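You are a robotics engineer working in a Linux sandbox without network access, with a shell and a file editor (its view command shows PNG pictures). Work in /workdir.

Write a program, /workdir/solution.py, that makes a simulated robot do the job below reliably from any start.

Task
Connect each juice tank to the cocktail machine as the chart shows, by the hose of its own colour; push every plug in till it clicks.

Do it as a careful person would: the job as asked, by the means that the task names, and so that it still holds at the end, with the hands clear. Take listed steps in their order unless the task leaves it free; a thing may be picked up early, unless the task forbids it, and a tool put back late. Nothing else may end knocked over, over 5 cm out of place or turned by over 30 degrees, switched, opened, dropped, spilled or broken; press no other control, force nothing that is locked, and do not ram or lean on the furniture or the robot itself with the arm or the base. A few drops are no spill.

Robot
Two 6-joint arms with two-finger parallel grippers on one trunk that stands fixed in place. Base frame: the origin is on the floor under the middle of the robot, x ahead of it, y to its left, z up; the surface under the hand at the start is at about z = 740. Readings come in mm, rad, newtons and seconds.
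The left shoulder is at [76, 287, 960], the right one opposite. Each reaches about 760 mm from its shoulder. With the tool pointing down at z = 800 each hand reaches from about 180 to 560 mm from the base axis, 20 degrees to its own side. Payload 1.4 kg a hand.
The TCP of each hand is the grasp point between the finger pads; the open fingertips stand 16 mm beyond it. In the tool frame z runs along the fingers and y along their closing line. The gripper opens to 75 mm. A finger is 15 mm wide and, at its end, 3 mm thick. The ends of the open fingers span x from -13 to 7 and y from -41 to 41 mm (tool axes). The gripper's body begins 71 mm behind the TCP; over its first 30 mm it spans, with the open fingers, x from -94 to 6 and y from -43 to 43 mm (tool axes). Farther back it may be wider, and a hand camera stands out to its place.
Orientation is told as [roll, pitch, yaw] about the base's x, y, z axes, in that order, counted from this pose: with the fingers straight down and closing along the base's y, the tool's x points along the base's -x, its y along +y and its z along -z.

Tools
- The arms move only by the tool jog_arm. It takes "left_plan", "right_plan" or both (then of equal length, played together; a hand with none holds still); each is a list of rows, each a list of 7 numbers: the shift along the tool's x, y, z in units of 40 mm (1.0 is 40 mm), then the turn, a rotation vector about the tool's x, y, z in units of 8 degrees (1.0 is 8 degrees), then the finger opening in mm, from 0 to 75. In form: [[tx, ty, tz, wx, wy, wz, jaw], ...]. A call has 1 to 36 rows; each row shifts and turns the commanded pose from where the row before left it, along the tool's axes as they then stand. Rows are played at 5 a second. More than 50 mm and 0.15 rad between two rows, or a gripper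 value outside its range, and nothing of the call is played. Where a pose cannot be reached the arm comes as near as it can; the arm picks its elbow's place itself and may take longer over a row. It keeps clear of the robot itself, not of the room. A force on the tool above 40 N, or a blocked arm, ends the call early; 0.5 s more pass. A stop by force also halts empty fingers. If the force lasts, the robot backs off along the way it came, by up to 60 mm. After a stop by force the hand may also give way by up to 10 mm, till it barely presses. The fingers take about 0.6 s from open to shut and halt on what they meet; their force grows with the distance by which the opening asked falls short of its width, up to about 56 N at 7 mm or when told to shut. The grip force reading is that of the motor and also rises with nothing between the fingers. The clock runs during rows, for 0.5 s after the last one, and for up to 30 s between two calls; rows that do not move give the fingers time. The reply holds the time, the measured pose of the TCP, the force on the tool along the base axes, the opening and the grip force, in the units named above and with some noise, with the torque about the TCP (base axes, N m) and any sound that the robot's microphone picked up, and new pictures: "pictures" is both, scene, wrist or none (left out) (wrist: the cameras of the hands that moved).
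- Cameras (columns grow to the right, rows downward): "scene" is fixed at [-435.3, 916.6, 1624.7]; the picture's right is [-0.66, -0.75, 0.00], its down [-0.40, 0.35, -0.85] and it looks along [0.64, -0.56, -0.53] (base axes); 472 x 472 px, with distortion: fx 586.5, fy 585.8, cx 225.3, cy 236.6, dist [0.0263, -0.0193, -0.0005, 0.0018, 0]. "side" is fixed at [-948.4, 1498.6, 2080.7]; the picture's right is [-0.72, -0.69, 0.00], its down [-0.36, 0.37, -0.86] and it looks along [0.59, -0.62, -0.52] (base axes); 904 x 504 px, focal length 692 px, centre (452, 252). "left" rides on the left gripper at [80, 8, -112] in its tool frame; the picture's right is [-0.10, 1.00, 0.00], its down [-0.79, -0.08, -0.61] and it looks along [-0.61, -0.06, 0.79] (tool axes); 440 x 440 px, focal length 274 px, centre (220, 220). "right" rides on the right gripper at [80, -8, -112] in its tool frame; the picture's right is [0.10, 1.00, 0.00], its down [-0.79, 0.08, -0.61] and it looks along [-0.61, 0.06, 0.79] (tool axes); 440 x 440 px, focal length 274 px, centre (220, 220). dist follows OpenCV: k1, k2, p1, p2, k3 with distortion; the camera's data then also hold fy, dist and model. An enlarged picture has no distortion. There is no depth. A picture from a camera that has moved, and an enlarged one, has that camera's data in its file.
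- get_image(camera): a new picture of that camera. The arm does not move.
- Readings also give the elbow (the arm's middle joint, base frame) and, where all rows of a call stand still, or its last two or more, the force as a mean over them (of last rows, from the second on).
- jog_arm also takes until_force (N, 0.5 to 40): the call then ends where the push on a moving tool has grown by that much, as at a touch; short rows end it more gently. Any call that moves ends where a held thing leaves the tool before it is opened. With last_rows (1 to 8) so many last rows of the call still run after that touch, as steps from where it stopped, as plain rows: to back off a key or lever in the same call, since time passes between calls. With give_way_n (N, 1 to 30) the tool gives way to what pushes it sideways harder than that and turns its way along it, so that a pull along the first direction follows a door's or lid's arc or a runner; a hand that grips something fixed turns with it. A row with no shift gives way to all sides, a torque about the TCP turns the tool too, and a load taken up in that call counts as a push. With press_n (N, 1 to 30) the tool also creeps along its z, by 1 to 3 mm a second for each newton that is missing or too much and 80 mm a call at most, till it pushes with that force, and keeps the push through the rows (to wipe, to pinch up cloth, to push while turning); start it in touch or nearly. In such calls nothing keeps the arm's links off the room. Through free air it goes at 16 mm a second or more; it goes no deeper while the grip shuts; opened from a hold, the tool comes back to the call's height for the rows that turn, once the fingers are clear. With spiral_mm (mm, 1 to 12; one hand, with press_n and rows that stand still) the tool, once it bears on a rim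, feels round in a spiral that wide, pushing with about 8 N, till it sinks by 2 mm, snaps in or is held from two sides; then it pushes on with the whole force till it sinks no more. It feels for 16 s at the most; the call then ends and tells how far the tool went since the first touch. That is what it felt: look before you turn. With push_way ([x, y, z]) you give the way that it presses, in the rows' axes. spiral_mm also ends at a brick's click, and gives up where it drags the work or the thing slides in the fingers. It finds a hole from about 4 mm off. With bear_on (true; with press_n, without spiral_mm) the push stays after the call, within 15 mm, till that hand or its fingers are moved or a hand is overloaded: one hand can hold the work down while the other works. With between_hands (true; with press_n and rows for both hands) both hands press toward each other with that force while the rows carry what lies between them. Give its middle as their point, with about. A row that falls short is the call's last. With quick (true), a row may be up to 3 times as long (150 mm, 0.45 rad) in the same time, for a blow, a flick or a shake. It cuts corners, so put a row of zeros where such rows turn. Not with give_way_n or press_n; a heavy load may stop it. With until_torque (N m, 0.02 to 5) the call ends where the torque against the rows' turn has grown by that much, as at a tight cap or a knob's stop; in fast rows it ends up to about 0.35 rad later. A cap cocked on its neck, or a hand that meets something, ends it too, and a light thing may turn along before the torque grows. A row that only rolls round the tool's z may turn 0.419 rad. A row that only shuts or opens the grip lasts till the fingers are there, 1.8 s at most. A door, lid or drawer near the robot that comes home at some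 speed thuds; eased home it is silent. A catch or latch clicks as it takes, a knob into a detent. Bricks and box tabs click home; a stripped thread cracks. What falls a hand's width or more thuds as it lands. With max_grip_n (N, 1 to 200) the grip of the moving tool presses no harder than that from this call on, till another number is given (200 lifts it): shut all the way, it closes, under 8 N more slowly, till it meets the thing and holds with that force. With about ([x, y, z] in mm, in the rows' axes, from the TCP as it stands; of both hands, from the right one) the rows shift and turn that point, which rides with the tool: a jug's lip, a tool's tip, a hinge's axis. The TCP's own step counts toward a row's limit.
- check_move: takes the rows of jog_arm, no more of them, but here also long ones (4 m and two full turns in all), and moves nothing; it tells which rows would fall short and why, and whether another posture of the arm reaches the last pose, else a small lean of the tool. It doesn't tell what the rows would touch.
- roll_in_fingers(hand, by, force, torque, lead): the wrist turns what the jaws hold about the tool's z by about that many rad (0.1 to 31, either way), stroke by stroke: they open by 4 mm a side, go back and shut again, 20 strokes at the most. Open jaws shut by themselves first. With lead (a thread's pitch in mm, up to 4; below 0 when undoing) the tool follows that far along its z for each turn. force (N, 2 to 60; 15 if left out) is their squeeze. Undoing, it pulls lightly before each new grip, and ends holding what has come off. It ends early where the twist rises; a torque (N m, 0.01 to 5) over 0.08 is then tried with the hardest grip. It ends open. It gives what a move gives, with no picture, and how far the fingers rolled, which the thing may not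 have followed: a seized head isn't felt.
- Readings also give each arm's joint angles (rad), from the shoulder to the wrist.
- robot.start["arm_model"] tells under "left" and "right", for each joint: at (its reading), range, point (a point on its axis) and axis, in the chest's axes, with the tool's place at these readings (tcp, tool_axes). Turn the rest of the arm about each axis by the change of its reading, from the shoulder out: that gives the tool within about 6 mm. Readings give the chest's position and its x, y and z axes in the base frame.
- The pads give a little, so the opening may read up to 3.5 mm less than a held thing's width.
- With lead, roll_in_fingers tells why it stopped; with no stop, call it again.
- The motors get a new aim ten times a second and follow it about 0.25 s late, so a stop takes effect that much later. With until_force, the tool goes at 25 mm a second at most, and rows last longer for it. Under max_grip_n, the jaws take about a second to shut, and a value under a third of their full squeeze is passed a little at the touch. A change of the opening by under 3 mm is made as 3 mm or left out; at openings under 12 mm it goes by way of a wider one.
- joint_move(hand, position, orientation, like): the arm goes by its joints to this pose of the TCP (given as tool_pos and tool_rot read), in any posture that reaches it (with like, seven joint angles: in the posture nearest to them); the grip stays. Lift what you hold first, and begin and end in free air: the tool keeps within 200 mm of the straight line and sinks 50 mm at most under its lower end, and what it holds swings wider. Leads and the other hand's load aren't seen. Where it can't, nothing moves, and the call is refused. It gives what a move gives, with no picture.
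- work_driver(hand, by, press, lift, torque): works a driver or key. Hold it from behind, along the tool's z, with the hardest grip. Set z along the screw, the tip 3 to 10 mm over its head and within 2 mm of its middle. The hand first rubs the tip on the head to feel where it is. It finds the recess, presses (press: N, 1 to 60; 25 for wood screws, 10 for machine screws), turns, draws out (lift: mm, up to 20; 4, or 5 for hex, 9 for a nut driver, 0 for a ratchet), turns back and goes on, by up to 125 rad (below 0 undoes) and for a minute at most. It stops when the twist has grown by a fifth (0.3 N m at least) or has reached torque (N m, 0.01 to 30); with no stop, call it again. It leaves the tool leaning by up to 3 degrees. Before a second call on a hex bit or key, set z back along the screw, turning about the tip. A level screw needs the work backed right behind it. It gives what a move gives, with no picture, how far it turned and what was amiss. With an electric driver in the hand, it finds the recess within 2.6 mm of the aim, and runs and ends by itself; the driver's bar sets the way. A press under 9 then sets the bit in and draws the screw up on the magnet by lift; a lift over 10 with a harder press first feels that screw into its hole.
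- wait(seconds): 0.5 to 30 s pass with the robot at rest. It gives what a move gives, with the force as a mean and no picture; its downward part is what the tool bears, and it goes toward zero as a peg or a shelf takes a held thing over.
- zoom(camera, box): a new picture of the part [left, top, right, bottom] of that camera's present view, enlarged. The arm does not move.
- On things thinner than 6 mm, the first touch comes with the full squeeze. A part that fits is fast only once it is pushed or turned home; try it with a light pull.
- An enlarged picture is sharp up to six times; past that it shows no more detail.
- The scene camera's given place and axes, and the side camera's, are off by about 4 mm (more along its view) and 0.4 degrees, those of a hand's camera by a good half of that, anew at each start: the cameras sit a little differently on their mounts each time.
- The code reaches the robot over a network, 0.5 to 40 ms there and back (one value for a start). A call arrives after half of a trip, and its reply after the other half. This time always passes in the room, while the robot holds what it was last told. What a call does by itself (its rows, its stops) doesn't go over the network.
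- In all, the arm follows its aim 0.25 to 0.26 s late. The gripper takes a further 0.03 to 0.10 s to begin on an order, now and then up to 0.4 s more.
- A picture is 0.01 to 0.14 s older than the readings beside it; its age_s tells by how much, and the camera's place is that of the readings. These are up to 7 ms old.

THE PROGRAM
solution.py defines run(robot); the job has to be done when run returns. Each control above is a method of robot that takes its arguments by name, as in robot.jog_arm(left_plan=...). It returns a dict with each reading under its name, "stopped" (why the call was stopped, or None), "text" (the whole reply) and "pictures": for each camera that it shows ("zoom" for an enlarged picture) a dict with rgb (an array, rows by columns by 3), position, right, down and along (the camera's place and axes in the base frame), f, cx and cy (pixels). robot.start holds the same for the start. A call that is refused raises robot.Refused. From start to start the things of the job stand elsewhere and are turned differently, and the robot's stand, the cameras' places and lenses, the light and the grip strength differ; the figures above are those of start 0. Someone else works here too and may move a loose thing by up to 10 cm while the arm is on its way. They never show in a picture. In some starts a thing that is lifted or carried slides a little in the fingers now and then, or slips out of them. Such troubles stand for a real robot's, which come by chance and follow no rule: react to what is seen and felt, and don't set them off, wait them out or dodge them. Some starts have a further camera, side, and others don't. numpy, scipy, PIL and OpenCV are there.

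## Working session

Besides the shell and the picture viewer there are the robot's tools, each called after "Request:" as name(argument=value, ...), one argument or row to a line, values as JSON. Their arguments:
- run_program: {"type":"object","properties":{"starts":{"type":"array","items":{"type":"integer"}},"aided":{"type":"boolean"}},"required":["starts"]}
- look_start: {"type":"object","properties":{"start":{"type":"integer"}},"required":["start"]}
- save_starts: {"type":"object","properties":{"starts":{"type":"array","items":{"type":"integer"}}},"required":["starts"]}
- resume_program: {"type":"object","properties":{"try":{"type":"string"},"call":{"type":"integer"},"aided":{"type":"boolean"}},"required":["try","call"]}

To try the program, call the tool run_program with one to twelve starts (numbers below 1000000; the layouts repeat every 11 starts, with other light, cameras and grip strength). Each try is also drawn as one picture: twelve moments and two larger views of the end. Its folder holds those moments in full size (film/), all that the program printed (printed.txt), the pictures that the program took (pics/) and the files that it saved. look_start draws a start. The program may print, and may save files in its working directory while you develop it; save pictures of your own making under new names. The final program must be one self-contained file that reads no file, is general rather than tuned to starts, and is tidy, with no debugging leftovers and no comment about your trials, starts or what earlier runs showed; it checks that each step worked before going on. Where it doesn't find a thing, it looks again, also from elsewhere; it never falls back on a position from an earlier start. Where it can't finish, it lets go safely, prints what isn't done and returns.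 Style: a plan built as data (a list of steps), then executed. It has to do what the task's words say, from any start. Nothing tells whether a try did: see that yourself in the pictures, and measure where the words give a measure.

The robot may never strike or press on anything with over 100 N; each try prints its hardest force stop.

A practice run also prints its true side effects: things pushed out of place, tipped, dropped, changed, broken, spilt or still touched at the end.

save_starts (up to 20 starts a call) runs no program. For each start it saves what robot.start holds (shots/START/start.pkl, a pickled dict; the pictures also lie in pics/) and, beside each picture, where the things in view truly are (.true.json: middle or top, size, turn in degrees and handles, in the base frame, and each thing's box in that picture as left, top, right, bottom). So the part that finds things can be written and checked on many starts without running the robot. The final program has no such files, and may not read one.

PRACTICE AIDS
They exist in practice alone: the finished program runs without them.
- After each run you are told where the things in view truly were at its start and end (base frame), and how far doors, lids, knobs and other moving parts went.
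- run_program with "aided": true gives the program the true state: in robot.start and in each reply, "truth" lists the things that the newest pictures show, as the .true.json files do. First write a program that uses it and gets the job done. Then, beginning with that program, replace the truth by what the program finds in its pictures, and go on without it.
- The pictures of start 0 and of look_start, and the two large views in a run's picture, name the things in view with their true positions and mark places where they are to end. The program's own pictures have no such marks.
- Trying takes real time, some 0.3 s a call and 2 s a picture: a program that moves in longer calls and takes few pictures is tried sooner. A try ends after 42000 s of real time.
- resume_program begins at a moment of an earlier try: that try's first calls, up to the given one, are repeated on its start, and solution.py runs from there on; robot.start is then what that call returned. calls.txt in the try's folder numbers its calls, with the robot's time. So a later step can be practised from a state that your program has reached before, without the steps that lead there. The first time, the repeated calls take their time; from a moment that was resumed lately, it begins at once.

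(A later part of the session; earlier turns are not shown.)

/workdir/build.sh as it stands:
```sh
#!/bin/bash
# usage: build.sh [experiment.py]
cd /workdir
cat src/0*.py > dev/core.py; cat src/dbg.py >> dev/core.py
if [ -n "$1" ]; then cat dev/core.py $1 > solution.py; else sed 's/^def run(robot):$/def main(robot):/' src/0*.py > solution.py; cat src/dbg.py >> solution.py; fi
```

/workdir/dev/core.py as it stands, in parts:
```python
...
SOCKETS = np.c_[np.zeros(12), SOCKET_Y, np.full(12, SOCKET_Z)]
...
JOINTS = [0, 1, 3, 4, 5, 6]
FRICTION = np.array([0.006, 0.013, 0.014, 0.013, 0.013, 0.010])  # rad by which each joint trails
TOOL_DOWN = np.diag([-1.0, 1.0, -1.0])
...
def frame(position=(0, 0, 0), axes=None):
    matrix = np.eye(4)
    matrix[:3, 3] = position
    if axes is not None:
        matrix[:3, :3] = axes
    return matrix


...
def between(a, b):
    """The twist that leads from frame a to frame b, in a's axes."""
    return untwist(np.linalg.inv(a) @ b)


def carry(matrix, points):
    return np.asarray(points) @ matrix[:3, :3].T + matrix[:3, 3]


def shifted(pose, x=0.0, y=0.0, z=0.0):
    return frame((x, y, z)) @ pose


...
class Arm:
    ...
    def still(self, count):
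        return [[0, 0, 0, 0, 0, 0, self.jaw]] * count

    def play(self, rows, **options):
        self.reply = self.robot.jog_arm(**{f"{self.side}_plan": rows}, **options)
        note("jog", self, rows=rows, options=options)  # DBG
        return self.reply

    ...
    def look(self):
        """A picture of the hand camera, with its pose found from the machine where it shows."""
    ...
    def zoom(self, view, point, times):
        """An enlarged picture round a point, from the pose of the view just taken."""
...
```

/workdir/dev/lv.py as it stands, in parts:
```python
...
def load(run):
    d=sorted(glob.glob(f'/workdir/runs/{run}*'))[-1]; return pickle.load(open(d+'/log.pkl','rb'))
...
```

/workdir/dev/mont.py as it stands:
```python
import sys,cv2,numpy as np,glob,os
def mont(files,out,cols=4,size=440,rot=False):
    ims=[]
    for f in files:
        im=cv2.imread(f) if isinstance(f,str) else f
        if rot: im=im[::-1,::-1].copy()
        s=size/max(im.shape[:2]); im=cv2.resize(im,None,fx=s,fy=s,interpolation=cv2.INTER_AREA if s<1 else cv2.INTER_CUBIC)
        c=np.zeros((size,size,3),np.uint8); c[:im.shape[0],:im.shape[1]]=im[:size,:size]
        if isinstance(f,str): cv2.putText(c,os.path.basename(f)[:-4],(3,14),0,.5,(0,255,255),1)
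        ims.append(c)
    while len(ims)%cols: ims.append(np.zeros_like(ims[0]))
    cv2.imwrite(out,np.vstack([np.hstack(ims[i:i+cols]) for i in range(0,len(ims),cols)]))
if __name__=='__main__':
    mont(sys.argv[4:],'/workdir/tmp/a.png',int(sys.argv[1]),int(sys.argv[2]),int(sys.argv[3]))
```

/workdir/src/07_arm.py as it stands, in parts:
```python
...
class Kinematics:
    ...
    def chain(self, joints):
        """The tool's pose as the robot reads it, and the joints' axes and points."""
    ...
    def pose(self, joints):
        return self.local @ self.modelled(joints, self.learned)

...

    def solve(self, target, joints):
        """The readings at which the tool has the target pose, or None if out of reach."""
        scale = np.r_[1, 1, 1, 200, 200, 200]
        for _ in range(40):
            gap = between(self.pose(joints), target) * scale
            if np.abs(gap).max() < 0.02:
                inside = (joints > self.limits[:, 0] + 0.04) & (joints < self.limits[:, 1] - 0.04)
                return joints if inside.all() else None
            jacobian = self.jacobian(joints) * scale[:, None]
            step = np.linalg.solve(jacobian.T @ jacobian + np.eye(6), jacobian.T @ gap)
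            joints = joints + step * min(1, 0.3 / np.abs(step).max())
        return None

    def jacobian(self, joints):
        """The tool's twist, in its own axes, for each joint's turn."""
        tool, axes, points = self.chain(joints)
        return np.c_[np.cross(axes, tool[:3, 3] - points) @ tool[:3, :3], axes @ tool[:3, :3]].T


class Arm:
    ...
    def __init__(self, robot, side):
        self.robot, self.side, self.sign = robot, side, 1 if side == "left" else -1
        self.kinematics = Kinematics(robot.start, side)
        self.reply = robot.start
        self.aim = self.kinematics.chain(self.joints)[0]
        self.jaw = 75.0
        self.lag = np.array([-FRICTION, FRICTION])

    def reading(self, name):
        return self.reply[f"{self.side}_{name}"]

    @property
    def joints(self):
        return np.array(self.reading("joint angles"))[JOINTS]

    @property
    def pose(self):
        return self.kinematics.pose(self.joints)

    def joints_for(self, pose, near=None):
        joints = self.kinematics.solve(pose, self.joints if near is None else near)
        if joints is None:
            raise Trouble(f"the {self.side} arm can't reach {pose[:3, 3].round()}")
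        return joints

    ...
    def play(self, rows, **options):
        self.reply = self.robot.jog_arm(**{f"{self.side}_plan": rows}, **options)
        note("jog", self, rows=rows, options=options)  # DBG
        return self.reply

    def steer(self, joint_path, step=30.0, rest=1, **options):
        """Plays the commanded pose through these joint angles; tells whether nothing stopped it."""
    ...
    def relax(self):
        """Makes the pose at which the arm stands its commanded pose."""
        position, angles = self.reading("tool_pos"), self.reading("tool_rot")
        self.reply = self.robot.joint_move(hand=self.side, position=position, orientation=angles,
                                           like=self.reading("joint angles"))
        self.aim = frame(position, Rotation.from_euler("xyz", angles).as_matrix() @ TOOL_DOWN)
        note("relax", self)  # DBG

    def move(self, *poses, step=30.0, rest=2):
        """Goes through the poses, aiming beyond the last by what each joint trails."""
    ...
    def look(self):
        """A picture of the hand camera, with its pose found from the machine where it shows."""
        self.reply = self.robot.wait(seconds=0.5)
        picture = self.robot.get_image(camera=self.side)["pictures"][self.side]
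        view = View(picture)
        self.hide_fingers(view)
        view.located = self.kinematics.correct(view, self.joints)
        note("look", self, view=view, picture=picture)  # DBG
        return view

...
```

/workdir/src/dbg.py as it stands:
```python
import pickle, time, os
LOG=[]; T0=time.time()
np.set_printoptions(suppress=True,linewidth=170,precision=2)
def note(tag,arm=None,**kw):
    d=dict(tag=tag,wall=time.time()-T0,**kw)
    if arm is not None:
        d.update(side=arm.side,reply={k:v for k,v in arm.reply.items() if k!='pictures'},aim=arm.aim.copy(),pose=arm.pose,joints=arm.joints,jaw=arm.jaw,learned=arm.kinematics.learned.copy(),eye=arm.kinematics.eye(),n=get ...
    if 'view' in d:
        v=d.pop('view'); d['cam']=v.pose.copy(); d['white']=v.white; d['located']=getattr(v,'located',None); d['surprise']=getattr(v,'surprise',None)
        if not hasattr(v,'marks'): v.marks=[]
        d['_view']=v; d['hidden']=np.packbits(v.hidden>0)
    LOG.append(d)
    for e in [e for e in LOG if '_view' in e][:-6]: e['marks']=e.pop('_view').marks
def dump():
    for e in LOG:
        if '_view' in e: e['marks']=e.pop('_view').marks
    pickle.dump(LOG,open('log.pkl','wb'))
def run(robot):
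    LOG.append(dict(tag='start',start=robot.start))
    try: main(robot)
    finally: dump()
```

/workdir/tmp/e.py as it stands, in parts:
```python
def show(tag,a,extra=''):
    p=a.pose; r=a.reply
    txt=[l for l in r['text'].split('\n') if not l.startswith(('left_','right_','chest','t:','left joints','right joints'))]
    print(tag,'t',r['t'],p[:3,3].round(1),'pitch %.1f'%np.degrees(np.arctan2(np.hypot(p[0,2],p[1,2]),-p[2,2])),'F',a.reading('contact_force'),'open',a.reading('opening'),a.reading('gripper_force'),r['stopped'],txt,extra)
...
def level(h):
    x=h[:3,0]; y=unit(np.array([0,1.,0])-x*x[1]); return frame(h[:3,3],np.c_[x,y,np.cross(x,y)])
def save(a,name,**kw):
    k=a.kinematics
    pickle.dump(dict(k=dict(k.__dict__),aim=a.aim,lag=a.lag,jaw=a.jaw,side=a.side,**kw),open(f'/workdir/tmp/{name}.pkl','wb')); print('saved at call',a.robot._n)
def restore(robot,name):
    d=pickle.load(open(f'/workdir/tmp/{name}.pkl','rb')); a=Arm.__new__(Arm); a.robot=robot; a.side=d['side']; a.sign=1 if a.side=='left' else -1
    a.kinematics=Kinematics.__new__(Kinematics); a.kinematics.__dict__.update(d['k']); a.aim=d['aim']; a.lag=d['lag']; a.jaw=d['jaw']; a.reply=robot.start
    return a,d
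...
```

```bash
cd /workdir && python3 -c "import matplotlib; print(matplotlib.__version__)"; cat > dev/t10.py <<'EOF'
import sys; sys.path.insert(0,'dev')
from core import *
from lv import load
L=[e for e in load('008') if 'qc' in e]
q0=L[0]['qc']
for e in L: print(((e['qc']-q0)*1000).round(0).astype(int),((e['joints']-q0)*1000).round(0).astype(int),((e['qc']-e['joints'])*1000).round(0).astype(int), e['reply']['left_contact_force'])
EOF
python3 dev/t10.py
```

```text
[0 0 0 0 0 0] [  7   7 -10  -7  11   9] [ -7  -7  10   7 -11  -9] [1.8, -0.5, -1.5]
[ 3  3 -3  3  3  3] [  9   7 -10  -7  11   9] [-6 -4  7 10 -8 -6] [2.0, -0.8, -0.8]
[ 6  6 -6  6  6  6] [  9   7 -10  -2  11   9] [-3 -1  4  8 -5 -3] [1.0, 0.6, -1.0]
[ 9  9 -9  9  9  9] [  9   7 -10   0  11   9] [ 0  2  1  9 -2  0] [1.4, -0.4, -0.6]
[ 12  12 -12  12  12  12] [ 11   7 -10   0  13   9] [ 1  5 -2 12 -1  3] [0.3, 0.2, -0.4]
[ 15  15 -15  15  15  15] [ 12   9 -10   0  13  11] [ 3  6 -5 15  2  4] [-0.6, 0.4, 0.3]
[ 18  18 -18  18  18  18] [ 14   9 -10   0  13  11] [ 4  9 -8 18  5  7] [-1.1, -0.2, 0.7]
[ 21  21 -21  21  21  21] [ 14   9 -10   8  14  12] [  7  12 -11  13   7   9] [-2.0, 0.4, 0.0]
[ 18  18 -18  18  18  18] [ 14   9 -10  10  14  12] [ 4  9 -8  8  4  6] [-2.6, 0.4, -0.9]
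[ 15  15 -15  15  15  15] [ 14   9 -10  10  13  12] [ 1  6 -5  5  2  3] [-1.2, 0.0, -1.0]
[ 12  12 -12  12  12  12] [ 12   9 -10  10  13  11] [ 0  3 -2  2 -1  1] [0.1, 1.0, 0.5]
[ 9  9 -9  9  9  9] [ 12   9 -10  10  13  11] [-3  0  1 -1 -4 -2] [1.1, 0.0, -0.2]
[ 6  6 -6  6  6  6] [  9   9 -10  10  11  11] [-3 -3  4 -4 -5 -5] [0.1, -0.1, -0.6]
[ 3  3 -3  3  3  3] [  7   9 -10  10  11  11] [-4 -6  7 -7 -8 -8] [1.8, -0.3, -0.4]
[0 0 0 0 0 0] [  7   9 -10  10  11  11] [ -7  -9  10 -10 -11 -11] [1.8, -0.2, -0.4]
[-3 -3  3 -3 -3 -3] [  5   9 -10  10   9   7] [ -8 -12  13 -13 -12 -10] [1.2, -0.3, -0.7]
[-6 -6  6 -6 -6 -6] [ 0  9 -3 10  2  4] [ -6 -15   9 -16  -8 -10] [3.0, -1.0, -1.3]
[-9 -9  9 -9 -9 -9] [-2  7 -3 10 -1  2] [ -7 -16  12 -19  -8 -11] [3.3, 0.0, -1.9]
[-12 -12  12 -12 -12 -12] [-5  2  1 10 -3 -2] [ -7 -14  11 -22  -9 -10] [2.1, -0.8, -1.1]
[-15 -15  15 -15 -15 -15] [-7  2  2  8 -5 -2] [ -8 -17  13 -23 -10 -13] [3.1, 0.2, -1.9]
[-18 -18  18 -18 -18 -18] [-9 -5  9  5 -7 -5] [ -9 -13   9 -23 -11 -13] [3.3, -0.3, -1.3]
[-21 -21  21 -21 -21 -21] [-14  -5   9   3 -10  -7] [ -7 -16  12 -24 -11 -14] [2.1, -1.3, -2.1]
[-24 -24  24 -24 -24 -24] [-14  -5   9   3 -10  -9] [-10 -19  15 -27 -14 -15] [2.9, 0.4, -1.9]
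[-27 -27  27 -27 -27 -27] [-17 -11  16  -7 -15 -10] [-10 -16  11 -20 -12 -17] [2.4, -0.4, -1.5]
[-30 -30  30 -30 -30 -30] [-17 -12  18  -9 -15 -14] [-13 -18  12 -21 -15 -16] [3.2, -0.8, -1.1]
[-33 -33  33 -33 -33 -33] [-21 -16  20  -9 -17 -17] [-12 -17  13 -24 -16 -16] [3.3, -1.0, -1.0]
[-30 -30  30 -30 -30 -30] [-21 -16  20  -9 -19 -17] [ -9 -14  10 -21 -11 -13] [2.9, -0.8, -1.0]
[-27 -27  27 -27 -27 -27] [-21 -14  20 -11 -17 -17] [ -6 -13   7 -16 -10 -10] [1.7, -0.4, -1.2]
[-24 -24  24 -24 -24 -24] [-19 -14  20 -13 -17 -17] [ -5 -10   4 -11  -7  -7] [1.3, 1.1, -1.1]
[-21 -21  21 -21 -21 -21] [-19 -14  20 -13 -17 -17] [-2 -7  1 -8 -4 -4] [1.6, 0.0, -0.1]
[-18 -18  18 -18 -18 -18] [-16 -14  20 -13 -15 -16] [-2 -4 -2 -5 -3 -2] [1.1, -0.1, -1.2]
[-15 -15  15 -15 -15 -15] [-17 -14  20 -13 -17 -16] [ 2 -1 -5 -2  2  1] [0.0, -0.4, -0.5]
[-12 -12  12 -12 -12 -12] [-16 -14  20 -13 -17 -16] [ 4  2 -8  1  5  4] [0.2, 0.4, 1.0]
[-9 -9  9 -9 -9 -9] [-16 -14  20 -11 -15 -16] [  7   5 -11   2   6   7] [-1.9, -0.4, -1.9]
[-6 -6  6 -6 -6 -6] [-14 -14  20 -13 -15 -16] [  8   8 -14   7   9  10] [-1.3, 0.2, -0.8]
[-3 -3  3 -3 -3 -3] [ -9 -14  20  -9 -10 -12] [  6  11 -17   6   7   9] [-1.3, 0.8, 0.1]
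[0 0 0 0 0 0] [ -7 -14  20  -9  -7  -9] [  7  14 -20   9   7   9] [-2.3, 0.6, -0.4]
[ 3  3 -3  3  3  3] [ -5 -11  20  -9  -7  -7] [  8  14 -23  12  10  10] [-3.5, 0.3, -0.6]
[ 6  6 -6  6  6  6] [ 2 -4 13 -9 -1 -2] [  4  10 -19  15   7   8] [-2.2, 0.3, 0.1]
[ 9  9 -9  9  9  9] [ 2 -4 11 -9  0  0] [  7  13 -20  18   9   9] [-2.6, 1.0, 0.4]
[ 12  12 -12  12  12  12] [ 7 -2 11 -9  2  2] [  5  14 -23  21  10  10] [-2.2, -0.1, 1.3]
[ 15  15 -15  15  15  15] [12  3  4 -2  9  4] [  3  12 -19  17   6  11] [-3.3, 1.0, 0.7]
[ 18  18 -18  18  18  18] [14  3  4  0 13  7] [  4  15 -22  18   5  11] [-2.6, 1.3, 0.5]
[ 21  21 -21  21  21  21] [14 10 -3  7 13  9] [  7  11 -18  14   8  12] [-3.1, 0.3, -0.6]
[ 21  21 -21  21  21  21] [14 10 -3  7 13  9] [  7  11 -18  14   8  12] [-3.0, 0.3, 0.5]
[ 21  21 -21  21  21  21] [14 10 -3  7 13  9] [  7  11 -18  14   8  12] [-3.8, 0.3, 0.9]
[ 21  21 -21  21  21  21] [14 10 -3  7 13  9] [  7  11 -18  14   8  12] [-2.2, 0.8, -0.2]
[ 19  19 -19  19  19  19] [14 10 -3 10 13  9] [  5   9 -16   9   6  10] [-1.5, 0.4, -0.5]
[ 17  17 -17  17  17  17] [14 10 -3 10 13  9] [  3   7 -14   7   4   8] [-0.8, 0.6, 0.3]
[ 15  15 -15  15  15  15] [14 10 -3 10 13  9] [  1   5 -12   5   2   6] [-2.1, 0.2, -0.5]
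[ 13  13 -13  13  13  13] [12 10 -3 10 11  7] [  1   3 -10   3   2   6] [-1.3, 0.5, 0.0]
[ 11  11 -11  11  11  11] [ 9 10 -3 10  9  7] [ 2  1 -8  1  2  4] [0.4, -0.6, -1.1]
[ 9  9 -9  9  9  9] [ 9 10 -3 10  9  7] [ 0 -1 -6 -1  0  2] [0.3, -0.4, -0.9]
[ 7  7 -7  7  7  7] [ 9 10 -3 10  9  7] [-2 -3 -4 -3 -2  0] [0.3, 0.9, -0.8]
[ 5  5 -5  5  5  5] [ 9 10 -3 10  9  7] [-4 -5 -2 -5 -4 -2] [-0.1, -1.1, -1.0]
[ 3  3 -3  3  3  3] [ 9 10 -3 10  9  7] [-6 -7  0 -7 -6 -4] [0.1, 1.0, 0.4]
[ 1  1 -1  1  1  1] [ 7 10 -3 10  9  7] [-6 -9  2 -9 -8 -6] [1.2, -1.3, -0.2]
[-1 -1  1 -1 -1 -1] [ 7 10 -3 10  9  7] [ -8 -11   4 -11 -10  -8] [1.4, -1.3, -0.4]
[-3 -3  3 -3 -3 -3] [ 7 10 -3 10  9  7] [-10 -13   6 -13 -12 -10] [1.2, -1.0, -1.3]
[-5 -5  5 -5 -5 -5] [ 2  9 -3 12  7  2] [ -7 -14   8 -17 -12  -7] [1.6, 0.1, -1.4]
[-7 -7  7 -7 -7 -7] [-5  9 -3 10 -1 -2] [ -2 -16  10 -17  -6  -5] [1.9, -1.0, -1.3]
[-9 -9  9 -9 -9 -9] [-5  9 -3 10 -3 -2] [ -4 -18  12 -19  -6  -7] [3.1, -0.3, -1.9]
[-11 -11  11 -11 -11 -11] [-7  9 -3 10 -5 -3] [ -4 -20  14 -21  -6  -8] [2.7, -0.1, -1.4]
[-13 -13  13 -13 -13 -13] [-7  9 -3 10 -5 -3] [ -6 -22  16 -23  -8 -10] [1.6, -0.8, -2.3]
[-15 -15  15 -15 -15 -15] [-14   7  -3  10  -8  -9] [ -1 -22  18 -25  -7  -6] [2.2, -1.0, -1.4]
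[-17 -17  17 -17 -17 -17] [-14   7  -3  10 -10  -9] [ -3 -24  20 -27  -7  -8] [2.7, -0.9, -1.4]
[-19 -19  19 -19 -19 -19] [-19   2   8   0 -15 -12] [  0 -21  11 -19  -4  -7] [2.3, -0.7, -1.3]
[-21 -21  21 -21 -21 -21] [-19   2   8  -4 -15 -12] [ -2 -23  13 -17  -6  -9] [3.8, -0.7, -0.8]
[-23 -23  23 -23 -23 -23] [-23  -2   8  -4 -17 -16] [  0 -21  15 -19  -6  -7] [3.1, -0.8, -1.2]
[-25 -25  25 -25 -25 -25] [-23  -2  13  -7 -19 -16] [ -2 -23  12 -18  -6  -9] [3.4, -1.6, -1.5]
[-27 -27  27 -27 -27 -27] [-26  -5  13  -7 -21 -19] [ -1 -22  14 -20  -6  -8] [3.8, -1.2, -1.6]
[-27 -27  27 -27 -27 -27] [-28  -5  15  -7 -22 -21] [  1 -22  12 -20  -5  -6] [2.6, -0.4, -1.0]
[-27 -27  27 -27 -27 -27] [-28  -5  15  -7 -22 -21] [  1 -22  12 -20  -5  -6] [2.9, -1.2, -0.9]
[-27 -27  27 -27 -27 -27] [-28  -5  15  -7 -22 -21] [  1 -22  12 -20  -5  -6] [2.1, -1.0, -1.1]
[-15 -15  15 -15 -15 -15] [-21  -5  15  -9 -21 -19] [  6 -10   0  -6   6   4] [0.9, 0.4, -1.3]
[-3 -3  3 -3 -3 -3] [-16  -4  15  -9 -17 -14] [ 13   1 -12   6  14  11] [-1.3, 1.3, 0.4]
[ 9  9 -9  9  9  9] [-3  0 15 -9 -8 -3] [ 12   9 -24  18  17  12] [-2.6, 0.0, 0.5]
[ 21  21 -21  21  21  21] [12  9  2 -4  6  5] [  9  12 -23  25  15  16] [-3.1, 0.9, 0.3]
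[ 33  33 -33  33  33  33] [ 23  23 -12  10  16  21] [ 10  10 -21  23  17  12] [-2.0, 1.1, 0.1]
[ 45  45 -45  45  45  45] [ 33  30 -17  17  28  30] [ 12  15 -28  28  17  15] [-1.8, 0.1, 0.4]
[ 33  33 -33  33  33  33] [ 28  30 -22  26  30  30] [  5   3 -11   7   3   3] [-0.6, -0.2, 0.0]
[ 21  21 -21  21  21  21] [ 24  30 -22  26  28  30] [-3 -9  1 -5 -7 -9] [0.5, -1.3, -0.7]
[ 9  9 -9  9  9  9] [ 12  30 -19  22  23  19] [ -3 -21  10 -13 -14 -10] [2.8, -0.8, -2.3]
[-3 -3  3 -3 -3 -3] [  0  17 -12  19   9   5] [ -3 -20  15 -22 -12  -8] [2.0, -1.2, -1.6]
[-15 -15  15 -15 -15 -15] [-9 10  1  7 -1 -2] [ -6 -25  14 -22 -14 -13] [2.7, -0.4, -1.6]
[-27 -27  27 -27 -27 -27] [-23  -2   8   0 -17 -16] [ -4 -25  19 -27 -10 -11] [3.0, -0.2, -0.8]Traceback (most recent call last):
  File "<string>", line 1, in <module>
    import matplotlib; print(matplotlib.__version__)
    ^^^^^^^^^^^^^^^^^
ModuleNotFoundError: No module named 'matplotlib'
```

```bash
cd /workdir && python3 - <<'EOF'
s=open('src/07_arm.py').read()
s=s.replace('''    def solve(self, target, joints):''','''    def joints_at(self, tool, joints):
        """The joint angles, close to these, that belong to a pose as the robot reads it."""
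        for _ in range(4):
            joints = joints + np.linalg.solve(self.jacobian(joints), between(self.chain(joints)[0], tool))
        return joints

    def solve(self, target, joints):''')
s=s.replace('''        self.reply = robot.start
        self.aim = self.kinematics.chain(self.joints)[0]
''','''        self.take(robot.start)
        self.aim = self.tool
''')
s=s.replace('''    @property
    def joints(self):
        return np.array(self.reading("joint angles"))[JOINTS]
''','''    def take(self, reply):
        """Notes the readings of a reply; the tool's pose is told more finely than the joints."""
        self.reply = reply
        axes = Rotation.from_euler("xyz", self.reading("tool_rot")).as_matrix() @ TOOL_DOWN
        self.tool = frame(self.reading("tool_pos"), axes)
        self.joints = self.kinematics.joints_at(self.tool, np.array(self.reading("joint angles"))[JOINTS])
''')
s=s.replace('''self.reply = self.robot.jog_arm(**{f"{self.side}_plan": rows}, **options)''','''self.take(self.robot.jog_arm(**{f"{self.side}_plan": rows}, **options))''')
s=s.replace('''        position, angles = self.reading("tool_pos"), self.reading("tool_rot")
        self.reply = self.robot.joint_move(hand=self.side, position=position, orientation=angles,
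                                           like=self.reading("joint angles"))
        self.aim = frame(position, Rotation.from_euler("xyz", angles).as_matrix() @ TOOL_DOWN)
''','''        self.aim = self.tool
        self.take(self.robot.joint_move(hand=self.side, position=self.reading("tool_pos"),
                                        orientation=self.reading("tool_rot"),
                                        like=self.reading("joint angles")))
''')
s=s.replace("self.reply = self.robot.wait(seconds=0.5)","self.take(self.robot.wait(seconds=0.5))")
open('src/07_arm.py','w').write(s)
s=open('dev/ex.py').read()
s=s.replace("a.reply=robot.start","a.take(robot.start)")
open('dev/ex.py','w').write(s)
EOF
cat > dev/e5.py <<'EOF'
def main(robot):
    a,d=restore(robot,'s9a'); h=d['h']; h2=level(h)
    a.move(shifted(a.pose,x=-40,z=10))
    def tip(): return carry(a.pose@h,(28,0,0))
    for sock,side in ((0,-8),(1,-8),(3,0),(5,0)):
      for step in (3.,8.):
        def at(gap,y=0,z=0): return frame(SOCKETS[sock]+[-28-gap,y,z])@np.linalg.inv(h2)
        G=25
        a.move(at(G+20,side))
        qg=a.joints_for(at(G)); qf=a.joints_for(at(G+22,side)); qe=a.joints_for(at(G-10))
        trim=np.sign(qg-qf)*FRICTION
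        print('socket',sock,'step',step,'run',(qg-qf)*1000,'stroke',(qe-qg)*1000)
        for i in range(5):
            a.steer([qf-np.sign(qg-qf)*FRICTION],step=20,rest=0)
            a.steer([qf+trim],step=20,rest=0) if 0 else None
            a.steer([qf+trim,qg+trim],step=step,rest=1)
            e=tip()-SOCKETS[sock]+[G,0,0]
            s=''
            err=qg-a.joints
            if i>=2:
                a.steer([qe+trim],step=step,rest=1); s=tip()-SOCKETS[sock]+[G-10,0,0]
            print('   ',e,(trim*1000).round(),(err*1000).round(1),s)
            trim=trim+err*(1 if i==0 else .7)
EOF
cat dev/ex.py dev/e5.py > tmp/e.py; ./build.sh tmp/e.py
```

```text
(no output)
```

Request:
resume_program(
  try="007_start9",
  call=35,
  aided=true,
)

```text
start 9: the program ran to its end; ended at 207 s after 113 calls; force stops 0; side effects: cm green hose b is still touched; picture: runs/009_start9/film.png
truly, at the start (base frame, mm): green hose middle [297.0, 311.0, 744.0]; green hose plug middle [396.0, 375.0, 748.0], turned -71.0 degrees; green hose plug middle [414.0, 318.0, 748.0], turned -73.0 degrees; red hose middle [305.0, 216.0, 747.0]; red hose plug middle [413.0, 192.0, 748.0], turned -117.0 degrees; red hose plug middle [408.0, 171.0, 748.0], turned -100.0 degrees; orange hose middle [253.0, 73.0, 744.0]; orange hose plug middle [370.0, 83.0, 748.0], turned -100.0 degrees; orange hose plug middle [360.0, 24.0, 748.0], turned -100.0 degrees; yellow hose middle [252.0, -139.0, 746.0]; yellow hose plug middle [363.0, -151.0, 749.0], turned -81.0 degrees; yellow hose plug middle [365.0, -106.0, 748.0], turned -88.0 degrees; blue hose middle [278.0, -180.0, 744.0]; blue hose plug middle [367.0, -253.0, 748.0], turned -112.0 degrees; blue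 hose plug middle [396.0, -200.0, 748.0], turned -115.0 degrees; purple hose middle [276.0, -448.0, 744.0]
truly, at the end (base frame, mm): green hose middle [301.0, 76.0, 756.0]; green hose plug middle [374.0, 229.0, 751.0], turned -37.0 degrees; green hose plug middle [420.0, -9.0, 778.0], turned -93.0 degrees; red hose middle [306.0, 213.0, 744.0]; red hose plug middle [413.0, 181.0, 749.0], turned -116.0 degrees; red hose plug middle [407.0, 163.0, 748.0], turned -105.0 degrees; orange hose middle [253.0, 73.0, 744.0]; orange hose plug middle [370.0, 83.0, 749.0], turned -100.0 degrees; orange hose plug middle [360.0, 24.0, 749.0], turned -100.0 degrees; yellow hose middle [252.0, -139.0, 746.0]; yellow hose plug middle [363.0, -151.0, 749.0], turned -81.0 degrees; yellow hose plug middle [365.0, -106.0, 748.0], turned -88.0 degrees; blue hose middle [278.0, -180.0, 744.0]; blue hose plug middle [367.0, -253.0, 748.0], turned -112.0 degrees; blue hose plug middle [396.0, -200.0, 748.0], turned -115.0 degrees; purple hose middle [276.0, -448.0, 744.0]
socket 3 step 3.0 run [-41.87  45.12 -73.03  12.21 -23.76 -37.69] stroke [-17.61  20.95 -34.9    7.66 -10.13 -15.62]
    [-0.17 -0.44 -0.34] [ -6.  13. -14.  13. -13. -10.] [-2.4 -2.2  2.7 -2.9 -3.2 -0.3] 
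    [-1.02 -0.98 -0.4 ] [ -8.  11. -11.  10. -16. -10.] [-3.6 -0.2 -2.9  3.7 -0.4  3.1] 
    [-0.36 -0.5   0.29] [-11.  11. -13.  13. -16.  -8.] [-1.6  1.3 -1.3  1.  -0.6 -1.2] [ 0.56 -0.7   0.38]
    [-0.53 -0.36  0.18] [-12.  11. -14.  13. -17.  -9.] [-3.6  0.5 -2.1  2.  -5.4 -5. ] [-0.67 -0.13  0.37]
    [-0.   -1.52  0.48] [-15.  12. -16.  15. -21. -12.] [-4.4 -1.1  4.4 -4.4 -4.3 -7.8] [ 0.32 -0.38 -0.6 ]
socket 3 step 8.0 run [-41.87  45.12 -73.12  12.29 -23.68 -37.69] stroke [-17.61  20.95 -34.9    7.66 -10.13 -15.62]
    [-0.78 -2.68 -0.06] [ -6.  13. -14.  13. -13. -10.] [-11.5  -4.5   4.8  -2.6 -12.9  -6.6] 
    [-0.49  0.77  0.12] [-18.   9.  -9.  10. -26. -17.] [-0.5  2.3 -6.8  7.5 -2.5  3.6] 
    [-0.76 -0.8   0.13] [-18.  10. -14.  16. -28. -14.] [-0.5  2.5 -3.8  3.4  4.4 -2.4] [-0.5  -0.09 -0.5 ]
    [-0.92  0.48 -0.13] [-18.  12. -17.  18. -25. -16.] [-0.1  2.4 -5.   2.8  1.1  4. ] [-0.71  0.7  -1.4 ]
    [ 0.21  0.98 -0.24] [-18.  14. -20.  20. -24. -13.] [ 2.2 -0.7  3.  -6.4 -0.  -1.4] [ 0.19 -0.01 -0.31]
socket 5 step 3.0 run [-42.79  38.59 -65.99   6.08 -21.43 -42.52] stroke [-18.4   18.45 -32.15   4.89  -9.44 -17.98]
    [-2.05 -2.88 -1.04] [ -6.  13. -14.  13. -13. -10.] [-11.9  -7.    5.2  -2.3 -12.   -0.8] 
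    [-0.2   1.73  0.21] [-18.   6.  -9.  11. -25. -11.] [ 2.6  3.8 -4.7 -0.2  1.   0.5] 
    [ 0.84 -0.66  1.14] [-16.   9. -12.  11. -24. -10.] [-0.  -0.1  5.9 -5.6 -1.4 -4.4] [ 0.25 -0.74  1.11]
    [ 0.54 -0.14 -0.16] [-16.   9.  -8.   7. -25. -13.] [ 0.9 -0.  -3.8  8.9  0.7  1.1] [ 0.49 -1.59  0.4 ]
    [ 1.32 -0.5   1.03] [-16.   9. -11.  13. -25. -13.] [ 1.5 -0.7  6.3 -4.2  0.7  3.4] [ 1.5  -0.11  1.18]
socket 5 step 8.0 run [-42.81  38.58 -65.99   6.06 -21.41 -42.55] stroke [-18.4   18.44 -32.15   4.89  -9.44 -17.98]
    [-0.92 -3.2   0.2 ] [ -6.  13. -14.  13. -13. -10.] [-10.3  -5.2   6.3  -1.  -11.3  -1.8] 
    [ 1.38  2.14 -0.42] [-16.   8.  -8.  12. -24. -12.] [ 6.2  1.1 -5.6  8.2  3.   5.8] 
    [-0.5  -0.9  -0.85] [-12.   9. -12.  18. -22.  -8.] [ -2.1  -5.6  11.  -14.3  -0.1  -1.7] [-0.25 -1.53  0.26]
    [-0.18 -0.46  1.01] [-13.   5.  -4.   8. -22.  -9.] [-0.9  2.   2.2 -4.8  0.1  0.5] [-0.86 -0.71  1.57]
    [-0.91 -0.24 -0.66] [-14.   6.  -2.   4. -22.  -9.] [-1.6 -1.6  2.4 -5.7  0.3 -2.3] [-1.   -0.18  0.66]
```

```bash
cd /workdir && head -26 runs/009_start9/printed.txt; cat > dev/t10.py <<'EOF'
import sys; sys.path.insert(0,'dev')
from core import *
from lv import load
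L=[e for e in load('009') if 'joints' in e]
D=np.array([e['joints']-np.array(e['reply']['left_joint angles'])[JOINTS] for e in L])*1000
print(D.mean(0),D.std(0)); print(D[:20])
L=[e for e in load('008') if 'joints' in e]
for e in L[40:60]: print(e['reply']['left_tool_pos'],e['reply']['left_tool_rot'],e['reply']['left_joint angles'],e['reply']['chest position'],e['reply']['chest axes'][0])
EOF
python3 dev/t10.py
```

```text
socket 0 step 3.0 run [-19.6   61.22 -94.59  34.13 -12.79 -14.9 ] stroke [  5.08  25.92 -41.41  14.85   3.32   3.86]
    [-0.59 -0.59 -0.08] [ -6.  13. -14.  13. -13. -10.] [-2.2  1.6 -1.5 -1.4 -1.9 -1.2] 
    [-1.28 -0.55 -0.27] [ -8.  15. -15.  12. -15. -11.] [-0.   2.3 -4.4  0.7  1.6 -1.8] 
    [-0.64 -1.18 -0.11] [ -8.  16. -19.  12. -14. -12.] [-4.6  1.6 -4.1  3.5 -3.8 -2.3] [0.18 0.14 0.28]
    [-0.1   0.6  -0.86] [-11.  17. -21.  15. -16. -14.] [ 3.7 -4.3 -2.3  7.9  4.2  0.9] [ 0.3   1.5  -0.58]
    [ 0.28 -0.94  0.09] [ -9.  14. -23.  20. -13. -13.] [-4.1 -0.5 -3.1  7.4 -3.3 -2.1] [1.09 0.28 0.73]
socket 0 step 8.0 run [-19.51  61.21 -94.59  34.09 -12.76 -14.84] stroke [  5.08  25.92 -41.41  14.85   3.32   3.86]
    [-1.72 -1.97 -0.59] [ -6.  13. -14.  13. -13. -10.] [ -9.3   1.9 -15.1  19.7 -10.   -7.5] 
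    [-0.    0.38 -0.08] [-15.  15. -29.  33. -23. -17.] [  7.9  -0.4   7.9 -15.1  14.2   7.4] 
    [-0.36  0.08 -0.49] [-10.  15. -24.  22. -13. -12.] [-1.5 -1.6 -5.8 11.2 -3.5 -0.1] [0.72 1.25 0.56]
    [0.29 0.59 0.74] [-11.  13. -28.  30. -16. -12.] [ 2.7  1.9 -0.7  1.4  2.2 -1.4] [0.98 1.8  0.63]
    [ 1.07 -0.8  -0.34] [ -9.  15. -28.  31. -14. -13.] [-4.  -4.4  0.9  6.3 -3.3 -2. ] [0.45 0.25 0.73]
socket 1 step 3.0 run [-45.45  54.5  -82.45  23.41 -29.6  -34.74] stroke [ -5.58  25.87 -41.33  14.77  -3.64  -4.25]
    [-2.42 -1.91 -1.27] [ -6.  13. -14.  13. -13. -10.] [ -7.4  -0.6 -12.5  15.2  -3.5  -6.8] 
    [ 1.17 -0.35  0.51] [-13.  12. -27.  28. -16. -17.] [  1.7  -0.2   8.9 -11.9   4.3   2. ] 
    [ 0.67 -0.2   0.23] [-12.  12. -20.  20. -13. -15.] [ 0.5 -1.3 -1.8  7.8  1.4 -0.5] [-0.22  0.06 -0.14]
    [ 1.3   0.14 -0.03] [-12.  11. -22.  25. -12. -16.] [-1.6 -3.7  6.1 -3.2 -4.8  0.8] [ 0.05 -0.28 -0.2 ]
    [0.25 0.38 0.36] [-13.   9. -17.  23. -16. -15.] [ 0.   1.4  4.9 -9.8 -1.5  4.6] [-0.87 -0.53 -0.49]
socket 1 step 8.0 run [-45.5   54.49 -82.46  23.41 -29.59 -34.78] stroke [ -5.58  25.87 -41.33  14.77  -3.64  -4.25]
    [-0.56 -1.08 -1.02] [ -6.  13. -14.  13. -13. -10.] [-3.  -4.2 -7.4 16.  -0.3 -2.4] 
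    [ 0.07 -1.31  0.87] [ -9.   9. -21.  29. -13. -12.] [-3.3  3.3  1.1 -4.  -0.4 -4.1] 
    [-0.58 -0.21  0.67] [-11.  11. -21.  26. -14. -15.] [-3.5  4.3 -0.8 -4.3 -5.   1.6] [-0.39  0.75  0.47]
    [-0.54  0.43 -0.02] [-14.  14. -21.  23. -17. -14.] [ 3.2  2.  -0.3 -3.7  4.5  0.4] [-0.1   0.35  0.16]
    [ 0.66 -0.11  0.32] [-12.  15. -21.  21. -14. -14.] [-0.7 -0.9 -1.1  6.  -1.   2.3] [ 1.27  0.54 -0.18]
socket 3 step 3.0 run [-41.87  45.12 -73.03  12.21 -23.76 -37.69] stroke [-17.61  20.95 -34.9    7.66 -10.13 -15.62]
    [-0.17 -0.44 -0.34] [ -6.  13. -14.  13. -13. -10.] [-2.4 -2.2  2.7 -2.9 -3.2 -0.3] 
[-0.69 -0.42  0.89 -0.38 -0.3  -0.4 ] [0.86 0.83 0.97 1.39 1.22 1.04]
[[-1.33 -0.06  0.95  0.41  0.48 -1.87]
 [-0.82 -0.92  2.64 -1.05 -1.31  0.27]
 [ 0.14 -0.35 -0.51  1.13  0.7   0.7 ]
 [-0.44  0.4   1.1   0.13  1.48  0.18]
 [-2.1   1.07  0.09 -0.13 -1.11 -1.3 ]
 [-0.64 -0.35 -0.96  2.03 -1.99 -0.23]
 [-1.01 -1.02  0.4  -1.87  1.02 -0.03]
 [-2.    0.43 -0.22  0.28 -3.64 -1.66]
 [-1.47 -0.45  0.69 -0.8  -3.4  -1.17]
 [-1.17  1.22 -2.    1.2  -1.05 -0.93]
 [-1.35  1.24 -0.03 -2.21 -2.56 -1.92]
 [-1.14 -0.98 -0.2   2.01 -1.1  -1.26]
 [-0.28 -0.18  1.63 -1.06  0.19 -0.73]
 [-2.52  0.45  0.78 -1.71 -2.1  -1.95]
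 [-1.6   0.22  1.52 -1.3  -1.56 -1.19]
 [-2.07 -0.15  0.02 -0.03 -0.7  -0.51]
 [-1.58 -0.76  1.73  0.74 -0.33 -0.18]
 [-0.39  0.14  0.77  0.03 -0.42 -0.54]
 [-1.3   0.32  1.35 -0.52 -1.66  0.13]
 [-2.54  0.43  0.69 -2.21 -0.62 -1.43]]
[372.7, 317.7, 818.4] [-0.06, -0.717, 0.024] [-0.108, 0.038, 0.0, 2.658, -0.267, 1.457, -0.063] [0.1, -0.2, 960.0] [1.0, 0.0, 0.0]
[372.4, 316.3, 817.7] [-0.059, -0.714, 0.023] [-0.103, 0.04, 0.0, 2.658, -0.267, 1.459, -0.061] [0.1, -0.2, 960.0] [1.0, 0.0, 0.0]
[373.7, 316.1, 817.6] [-0.056, -0.711, 0.021] [-0.098, 0.045, 0.0, 2.651, -0.26, 1.466, -0.059] [0.1, -0.2, 960.0] [1.0, 0.0, 0.0]
[373.4, 315.4, 817.3] [-0.054, -0.708, 0.021] [-0.096, 0.045, 0.0, 2.651, -0.258, 1.47, -0.056] [0.1, -0.2, 960.0] [1.0, 0.0, 0.0]
[373.5, 315.6, 816.4] [-0.056, -0.702, 0.024] [-0.096, 0.052, 0.0, 2.644, -0.251, 1.47, -0.054] [0.1, -0.2, 960.0] [1.0, 0.0, 0.0]
[373.4, 315.6, 816.3] [-0.056, -0.7, 0.025] [-0.096, 0.052, 0.0, 2.644, -0.251, 1.47, -0.054] [0.1, -0.2, 960.0] [1.0, 0.0, 0.0]
[373.4, 315.6, 816.3] [-0.056, -0.7, 0.025] [-0.096, 0.052, 0.0, 2.644, -0.251, 1.47, -0.054] [0.1, -0.2, 960.0] [1.0, 0.0, 0.0]
[373.4, 315.6, 816.3] [-0.056, -0.7, 0.025] [-0.096, 0.052, 0.0, 2.644, -0.251, 1.47, -0.054] [0.1, -0.2, 960.0] [1.0, 0.0, 0.0]
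[372.8, 315.3, 816.0] [-0.056, -0.697, 0.025] [-0.096, 0.052, 0.0, 2.644, -0.248, 1.47, -0.054] [0.1, -0.2, 960.0] [1.0, 0.0, 0.0]
[372.7, 315.4, 816.0] [-0.056, -0.697, 0.025] [-0.096, 0.052, 0.0, 2.644, -0.248, 1.47, -0.054] [0.1, -0.2, 960.0] [1.0, 0.0, 0.0]
[372.7, 315.4, 816.0] [-0.056, -0.697, 0.025] [-0.096, 0.052, 0.0, 2.644, -0.248, 1.47, -0.054] [0.1, -0.2, 960.0] [1.0, 0.0, 0.0]
[372.6, 316.2, 816.0] [-0.056, -0.696, 0.026] [-0.098, 0.052, 0.0, 2.644, -0.248, 1.468, -0.056] [0.1, -0.2, 960.0] [1.0, 0.0, 0.0]
[372.6, 316.7, 816.2] [-0.058, -0.698, 0.028] [-0.101, 0.052, 0.0, 2.644, -0.248, 1.466, -0.056] [0.1, -0.2, 960.0] [1.0, 0.0, 0.0]
[372.8, 316.6, 816.2] [-0.058, -0.698, 0.028] [-0.101, 0.052, 0.0, 2.644, -0.248, 1.466, -0.056] [0.1, -0.2, 960.0] [1.0, 0.0, 0.0]
[372.8, 316.6, 816.2] [-0.058, -0.698, 0.028] [-0.101, 0.052, 0.0, 2.644, -0.248, 1.466, -0.056] [0.1, -0.2, 960.0] [1.0, 0.0, 0.0]
[372.8, 316.6, 816.2] [-0.058, -0.698, 0.028] [-0.101, 0.052, 0.0, 2.644, -0.248, 1.466, -0.056] [0.1, -0.2, 960.0] [1.0, 0.0, 0.0]
[372.8, 316.8, 816.1] [-0.058, -0.698, 0.028] [-0.101, 0.052, 0.0, 2.644, -0.248, 1.466, -0.056] [0.1, -0.2, 960.0] [1.0, 0.0, 0.0]
[372.9, 317.1, 816.2] [-0.058, -0.698, 0.03] [-0.103, 0.052, 0.0, 2.644, -0.248, 1.466, -0.056] [0.1, -0.2, 960.0] [1.0, 0.0, 0.0]
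[372.9, 317.1, 816.2] [-0.058, -0.698, 0.03] [-0.103, 0.052, 0.0, 2.644, -0.248, 1.466, -0.056] [0.1, -0.2, 960.0] [1.0, 0.0, 0.0]
[372.7, 317.5, 816.2] [-0.058, -0.698, 0.03] [-0.103, 0.052, 0.0, 2.644, -0.248, 1.466, -0.056] [0.1, -0.2, 960.0] [1.0, 0.0, 0.0]
```

```bash
cd /workdir && cat > dev/e5.py <<'EOF'
STIFF=np.array([80,80,80,10,10,10.])
FR=np.array([0.011, 0.013, 0.018, 0.019, 0.016, 0.013])
def main(robot):
    a,d=restore(robot,'s9a'); h=d['h']; h2=level(h); sock=0
    def tip(): return carry(a.pose@h,(28,0,0))-SOCKETS[sock]
    def at(gap,y=0,z=0): return frame(SOCKETS[sock]+[-28-gap,y,z])@np.linalg.inv(h2)
    off=np.zeros(3); G=5; side=8
    for i in range(6):
        qg=a.joints_for(shifted(at(G),*off)); qf=a.joints_for(shifted(at(G+22,side),*off)); trim=np.sign(qg-qf)*FR
        a.steer([qf-trim],step=20,rest=0)
        a.steer([qf+trim,qg+trim],step=5,rest=1)
        if i==0: v=a.look()
        e=tip()+[G,0,-0.7]; print(e)
        if (abs(e)<[1.5,.7,.8]).all(): break
        off-=e*.8
    v=a.look(); print('tip',tip()); a.zoom(v,carry(a.pose@h,(0,0,0)),3); robot.zoom(camera='scene',box=[150,290,250,390])
    for depth in (3,7):
        a.steer([a.joints_for(shifted(at(-depth),*off))+trim],step=3,rest=1); show(f'd{depth}',a,tip())
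    v=a.look(); print('tip',tip()); a.zoom(v,carry(a.pose@h,(0,0,0)),3); robot.zoom(camera='scene',box=[150,290,250,390])
    save(a,'s9b',h=h,off=off,trim=trim)
    if tip()[0]<2: return
    qh=a.joints_for(shifted(at(-12),*off))
    for F in range(0,31,3):
        J=a.kinematics.jacobian(a.joints); f=a.pose[:3,:3].T@[F,0,0]
        tau=J.T@np.r_[f,np.cross(carry(h,(28,0,0)),f)]/1000
        ok=a.steer([qh+trim+tau/STIFF],step=8,rest=2); show(f'F{F}',a,tip()); print('     ',a.reading('mean force'),a.reading('torque'),(tau/STIFF).round(3))
        if not ok or 'click' in a.reply['text'] or abs(tip()[2])>6: break
    v=a.look(); print('tip',tip()); a.zoom(v,carry(a.pose@h,(0,0,0)),3); robot.zoom(camera='scene',box=[150,290,250,390])
    a.steer([a.joints],step=10); show('unload',a,tip())
    v=a.look(); print('tip',tip()); a.zoom(v,carry(a.pose@h,(0,0,0)),3); robot.zoom(camera='scene',box=[150,290,250,390])
    a.jaw=30; a.play(a.still(3)); a.move(a.pose@frame((0,0,-40))); v=a.look(); a.zoom(v,SOCKETS[0],3); robot.zoom(camera='scene',box=[150,290,250,390])
EOF
cat dev/ex.py dev/e5.py > tmp/e.py; ./build.sh tmp/e.py
```

```text
(no output)
```

Request:
resume_program(
  try="007_start9",
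  call=35,
  aided=true,
)

```text
start 9: the program crashed; ended at 67 s after 27 calls; force stops 0; side effects: cm green hose b is still touched; picture: runs/010_start9/film.png
truly, at the start (base frame, mm): green hose middle [297.0, 311.0, 744.0]; green hose plug middle [396.0, 375.0, 748.0], turned -71.0 degrees; green hose plug middle [414.0, 318.0, 748.0], turned -73.0 degrees; red hose middle [305.0, 216.0, 747.0]; red hose plug middle [413.0, 192.0, 748.0], turned -117.0 degrees; red hose plug middle [408.0, 171.0, 748.0], turned -100.0 degrees; orange hose middle [253.0, 73.0, 744.0]; orange hose plug middle [370.0, 83.0, 748.0], turned -100.0 degrees; orange hose plug middle [360.0, 24.0, 748.0], turned -100.0 degrees; yellow hose middle [252.0, -139.0, 746.0]; yellow hose plug middle [363.0, -151.0, 749.0], turned -81.0 degrees; yellow hose plug middle [365.0, -106.0, 748.0], turned -88.0 degrees; blue hose middle [278.0, -180.0, 744.0]; blue hose plug middle [367.0, -253.0, 748.0], turned -112.0 degrees; blue hose plug middle [396.0, -200.0, 748.0], turned -115.0 degrees; purple hose middle [276.0, -448.0, 744.0]
truly, at the end (base frame, mm): green hose middle [338.0, 343.0, 754.0]; green hose plug middle [434.0, 410.0, 749.0], turned -75.0 degrees; green hose plug middle [464.0, 313.0, 780.0], turned -92.0 degrees; red hose middle [308.0, 219.0, 744.0]; red hose plug middle [419.0, 198.0, 749.0], turned -114.0 degrees; red hose plug middle [408.0, 169.0, 749.0], turned -103.0 degrees; orange hose middle [253.0, 73.0, 744.0]; orange hose plug middle [370.0, 83.0, 748.0], turned -100.0 degrees; orange hose plug middle [360.0, 24.0, 748.0], turned -100.0 degrees; yellow hose middle [252.0, -139.0, 746.0]; yellow hose plug middle [363.0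, -151.0, 749.0], turned -81.0 degrees; yellow hose plug middle [365.0, -106.0, 748.0], turned -88.0 degrees; blue hose middle [278.0, -180.0, 744.0]; blue hose plug middle [367.0, -253.0, 748.0], turned -112.0 degrees; blue hose plug middle [396.0, -200.0, 748.0], turned -115.0 degrees; purple hose middle [276.0, -448.0, 744.0]
-0.01, -0.27, -0.08] [0. 0. 0. 0. 0. 0.]
F3 t 52.5 [-31.6 350.   50.9] pitch 39.7 F [-12.8, -0.5, 7.3] open 15.6 54.9 None [] [ 2.94 -1.    0.27]
      [-11.94, 0.68, 7.29] [0.02, -0.21, -0.04] [ 0.   -0.01 -0.02 -0.07 -0.    0.  ]
F6 t 54.2 [-25.2 350.   51.3] pitch 40.3 F [-7.4, 0.9, 0.5] open 15.6 55.1 None [] [ 9.44 -1.03  1.06]
      [-8.27, 0.27, 1.74] [0.0, 0.13, 0.0] [ 0.   -0.01 -0.03 -0.13 -0.    0.  ]
F9 t 56.0 [-24.1 349.9  51.7] pitch 40.6 F [-9.0, -0.2, 0.4] open 15.6 55.0 None [] [10.6  -1.    1.62]
      [-9.66, 0.77, 0.04] [0.01, 0.21, -0.08] [ 0.   -0.02 -0.05 -0.2  -0.    0.  ]
F12 t 57.7 [-22.7 349.7  52.2] pitch 40.9 F [-12.1, -0.1, -0.9] open 15.6 54.6 None [] [12.06 -1.12  2.31]
      [-12.09, 0.55, -0.34] [-0.02, 0.25, -0.1] [ 0.   -0.03 -0.06 -0.27 -0.    0.  ]
F15 t 59.5 [-21.6 349.7  52.8] pitch 41.2 F [-13.7, 1.1, -1.5] open 15.6 54.9 None [] [13.22 -1.19  3.06]
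      [-14.06, 0.08, -0.9] [0.01, 0.28, 0.01] [ 0.   -0.03 -0.08 -0.33 -0.    0.  ]
F18 t 61.2 [-20.1 349.5  53.3] pitch 41.5 F [-16.9, -0.4, -0.6] open 15.6 54.5 None [] [14.78 -1.37  3.72]
      [-16.41, -0.36, -0.86] [0.01, 0.36, 0.01] [ 0.   -0.04 -0.1  -0.39 -0.01  0.  ]
F21 t 62.9 [-18.9 349.4  53.7] pitch 41.8 F [-18.8, -0.7, -0.8] open 15.6 54.7 None [] [16.05 -1.45  4.32]
      [-18.44, -0.2, -1.21] [0.04, 0.4, -0.02] [ 0.   -0.05 -0.11 -0.46 -0.01  0.  ]
F24 t 64.7 [-14.4 349.4  54.5] pitch 42.9 F [-17.6, -0.7, -5.3] open 15.6 55.1 None ['heard: snap'] [20.64 -1.43  5.85]
      [-19.08, -0.14, -5.12] [0.02, 0.53, -0.01] [ 0.   -0.05 -0.13 -0.52 -0.01  0.  ]
F27 t 66.9 [-20.1 351.5  50.2] pitch 41.6 F [1.8, 0.2, -2.4] open 15.6 55.2 None ['stops so far: 1'] [14.81  0.74  0.75]
Traceback (most recent call last):
  File "solution.py", line 681, in run
    try: main(robot)
         ~~~~^^^^^^^
  File "solution.py", line 735, in main
    ok=a.steer([qh+trim+tau/STIFF],step=8,rest=2); show(f'F{F}',a,tip()); print('     ',a.reading('mean force'),a.reading('torque'),(tau/STIFF).round(3))
                                                                                        ~~~~~~~~~^^^^^^^^^^^^^^
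  File "solution.py", line 550, in reading
    return self.reply[f"{self.side}_{name}"]
           ~~~~~~~~~~^^^^^^^^^^^^^^^^^^^^^^^
KeyError: 'left_mean force'
```

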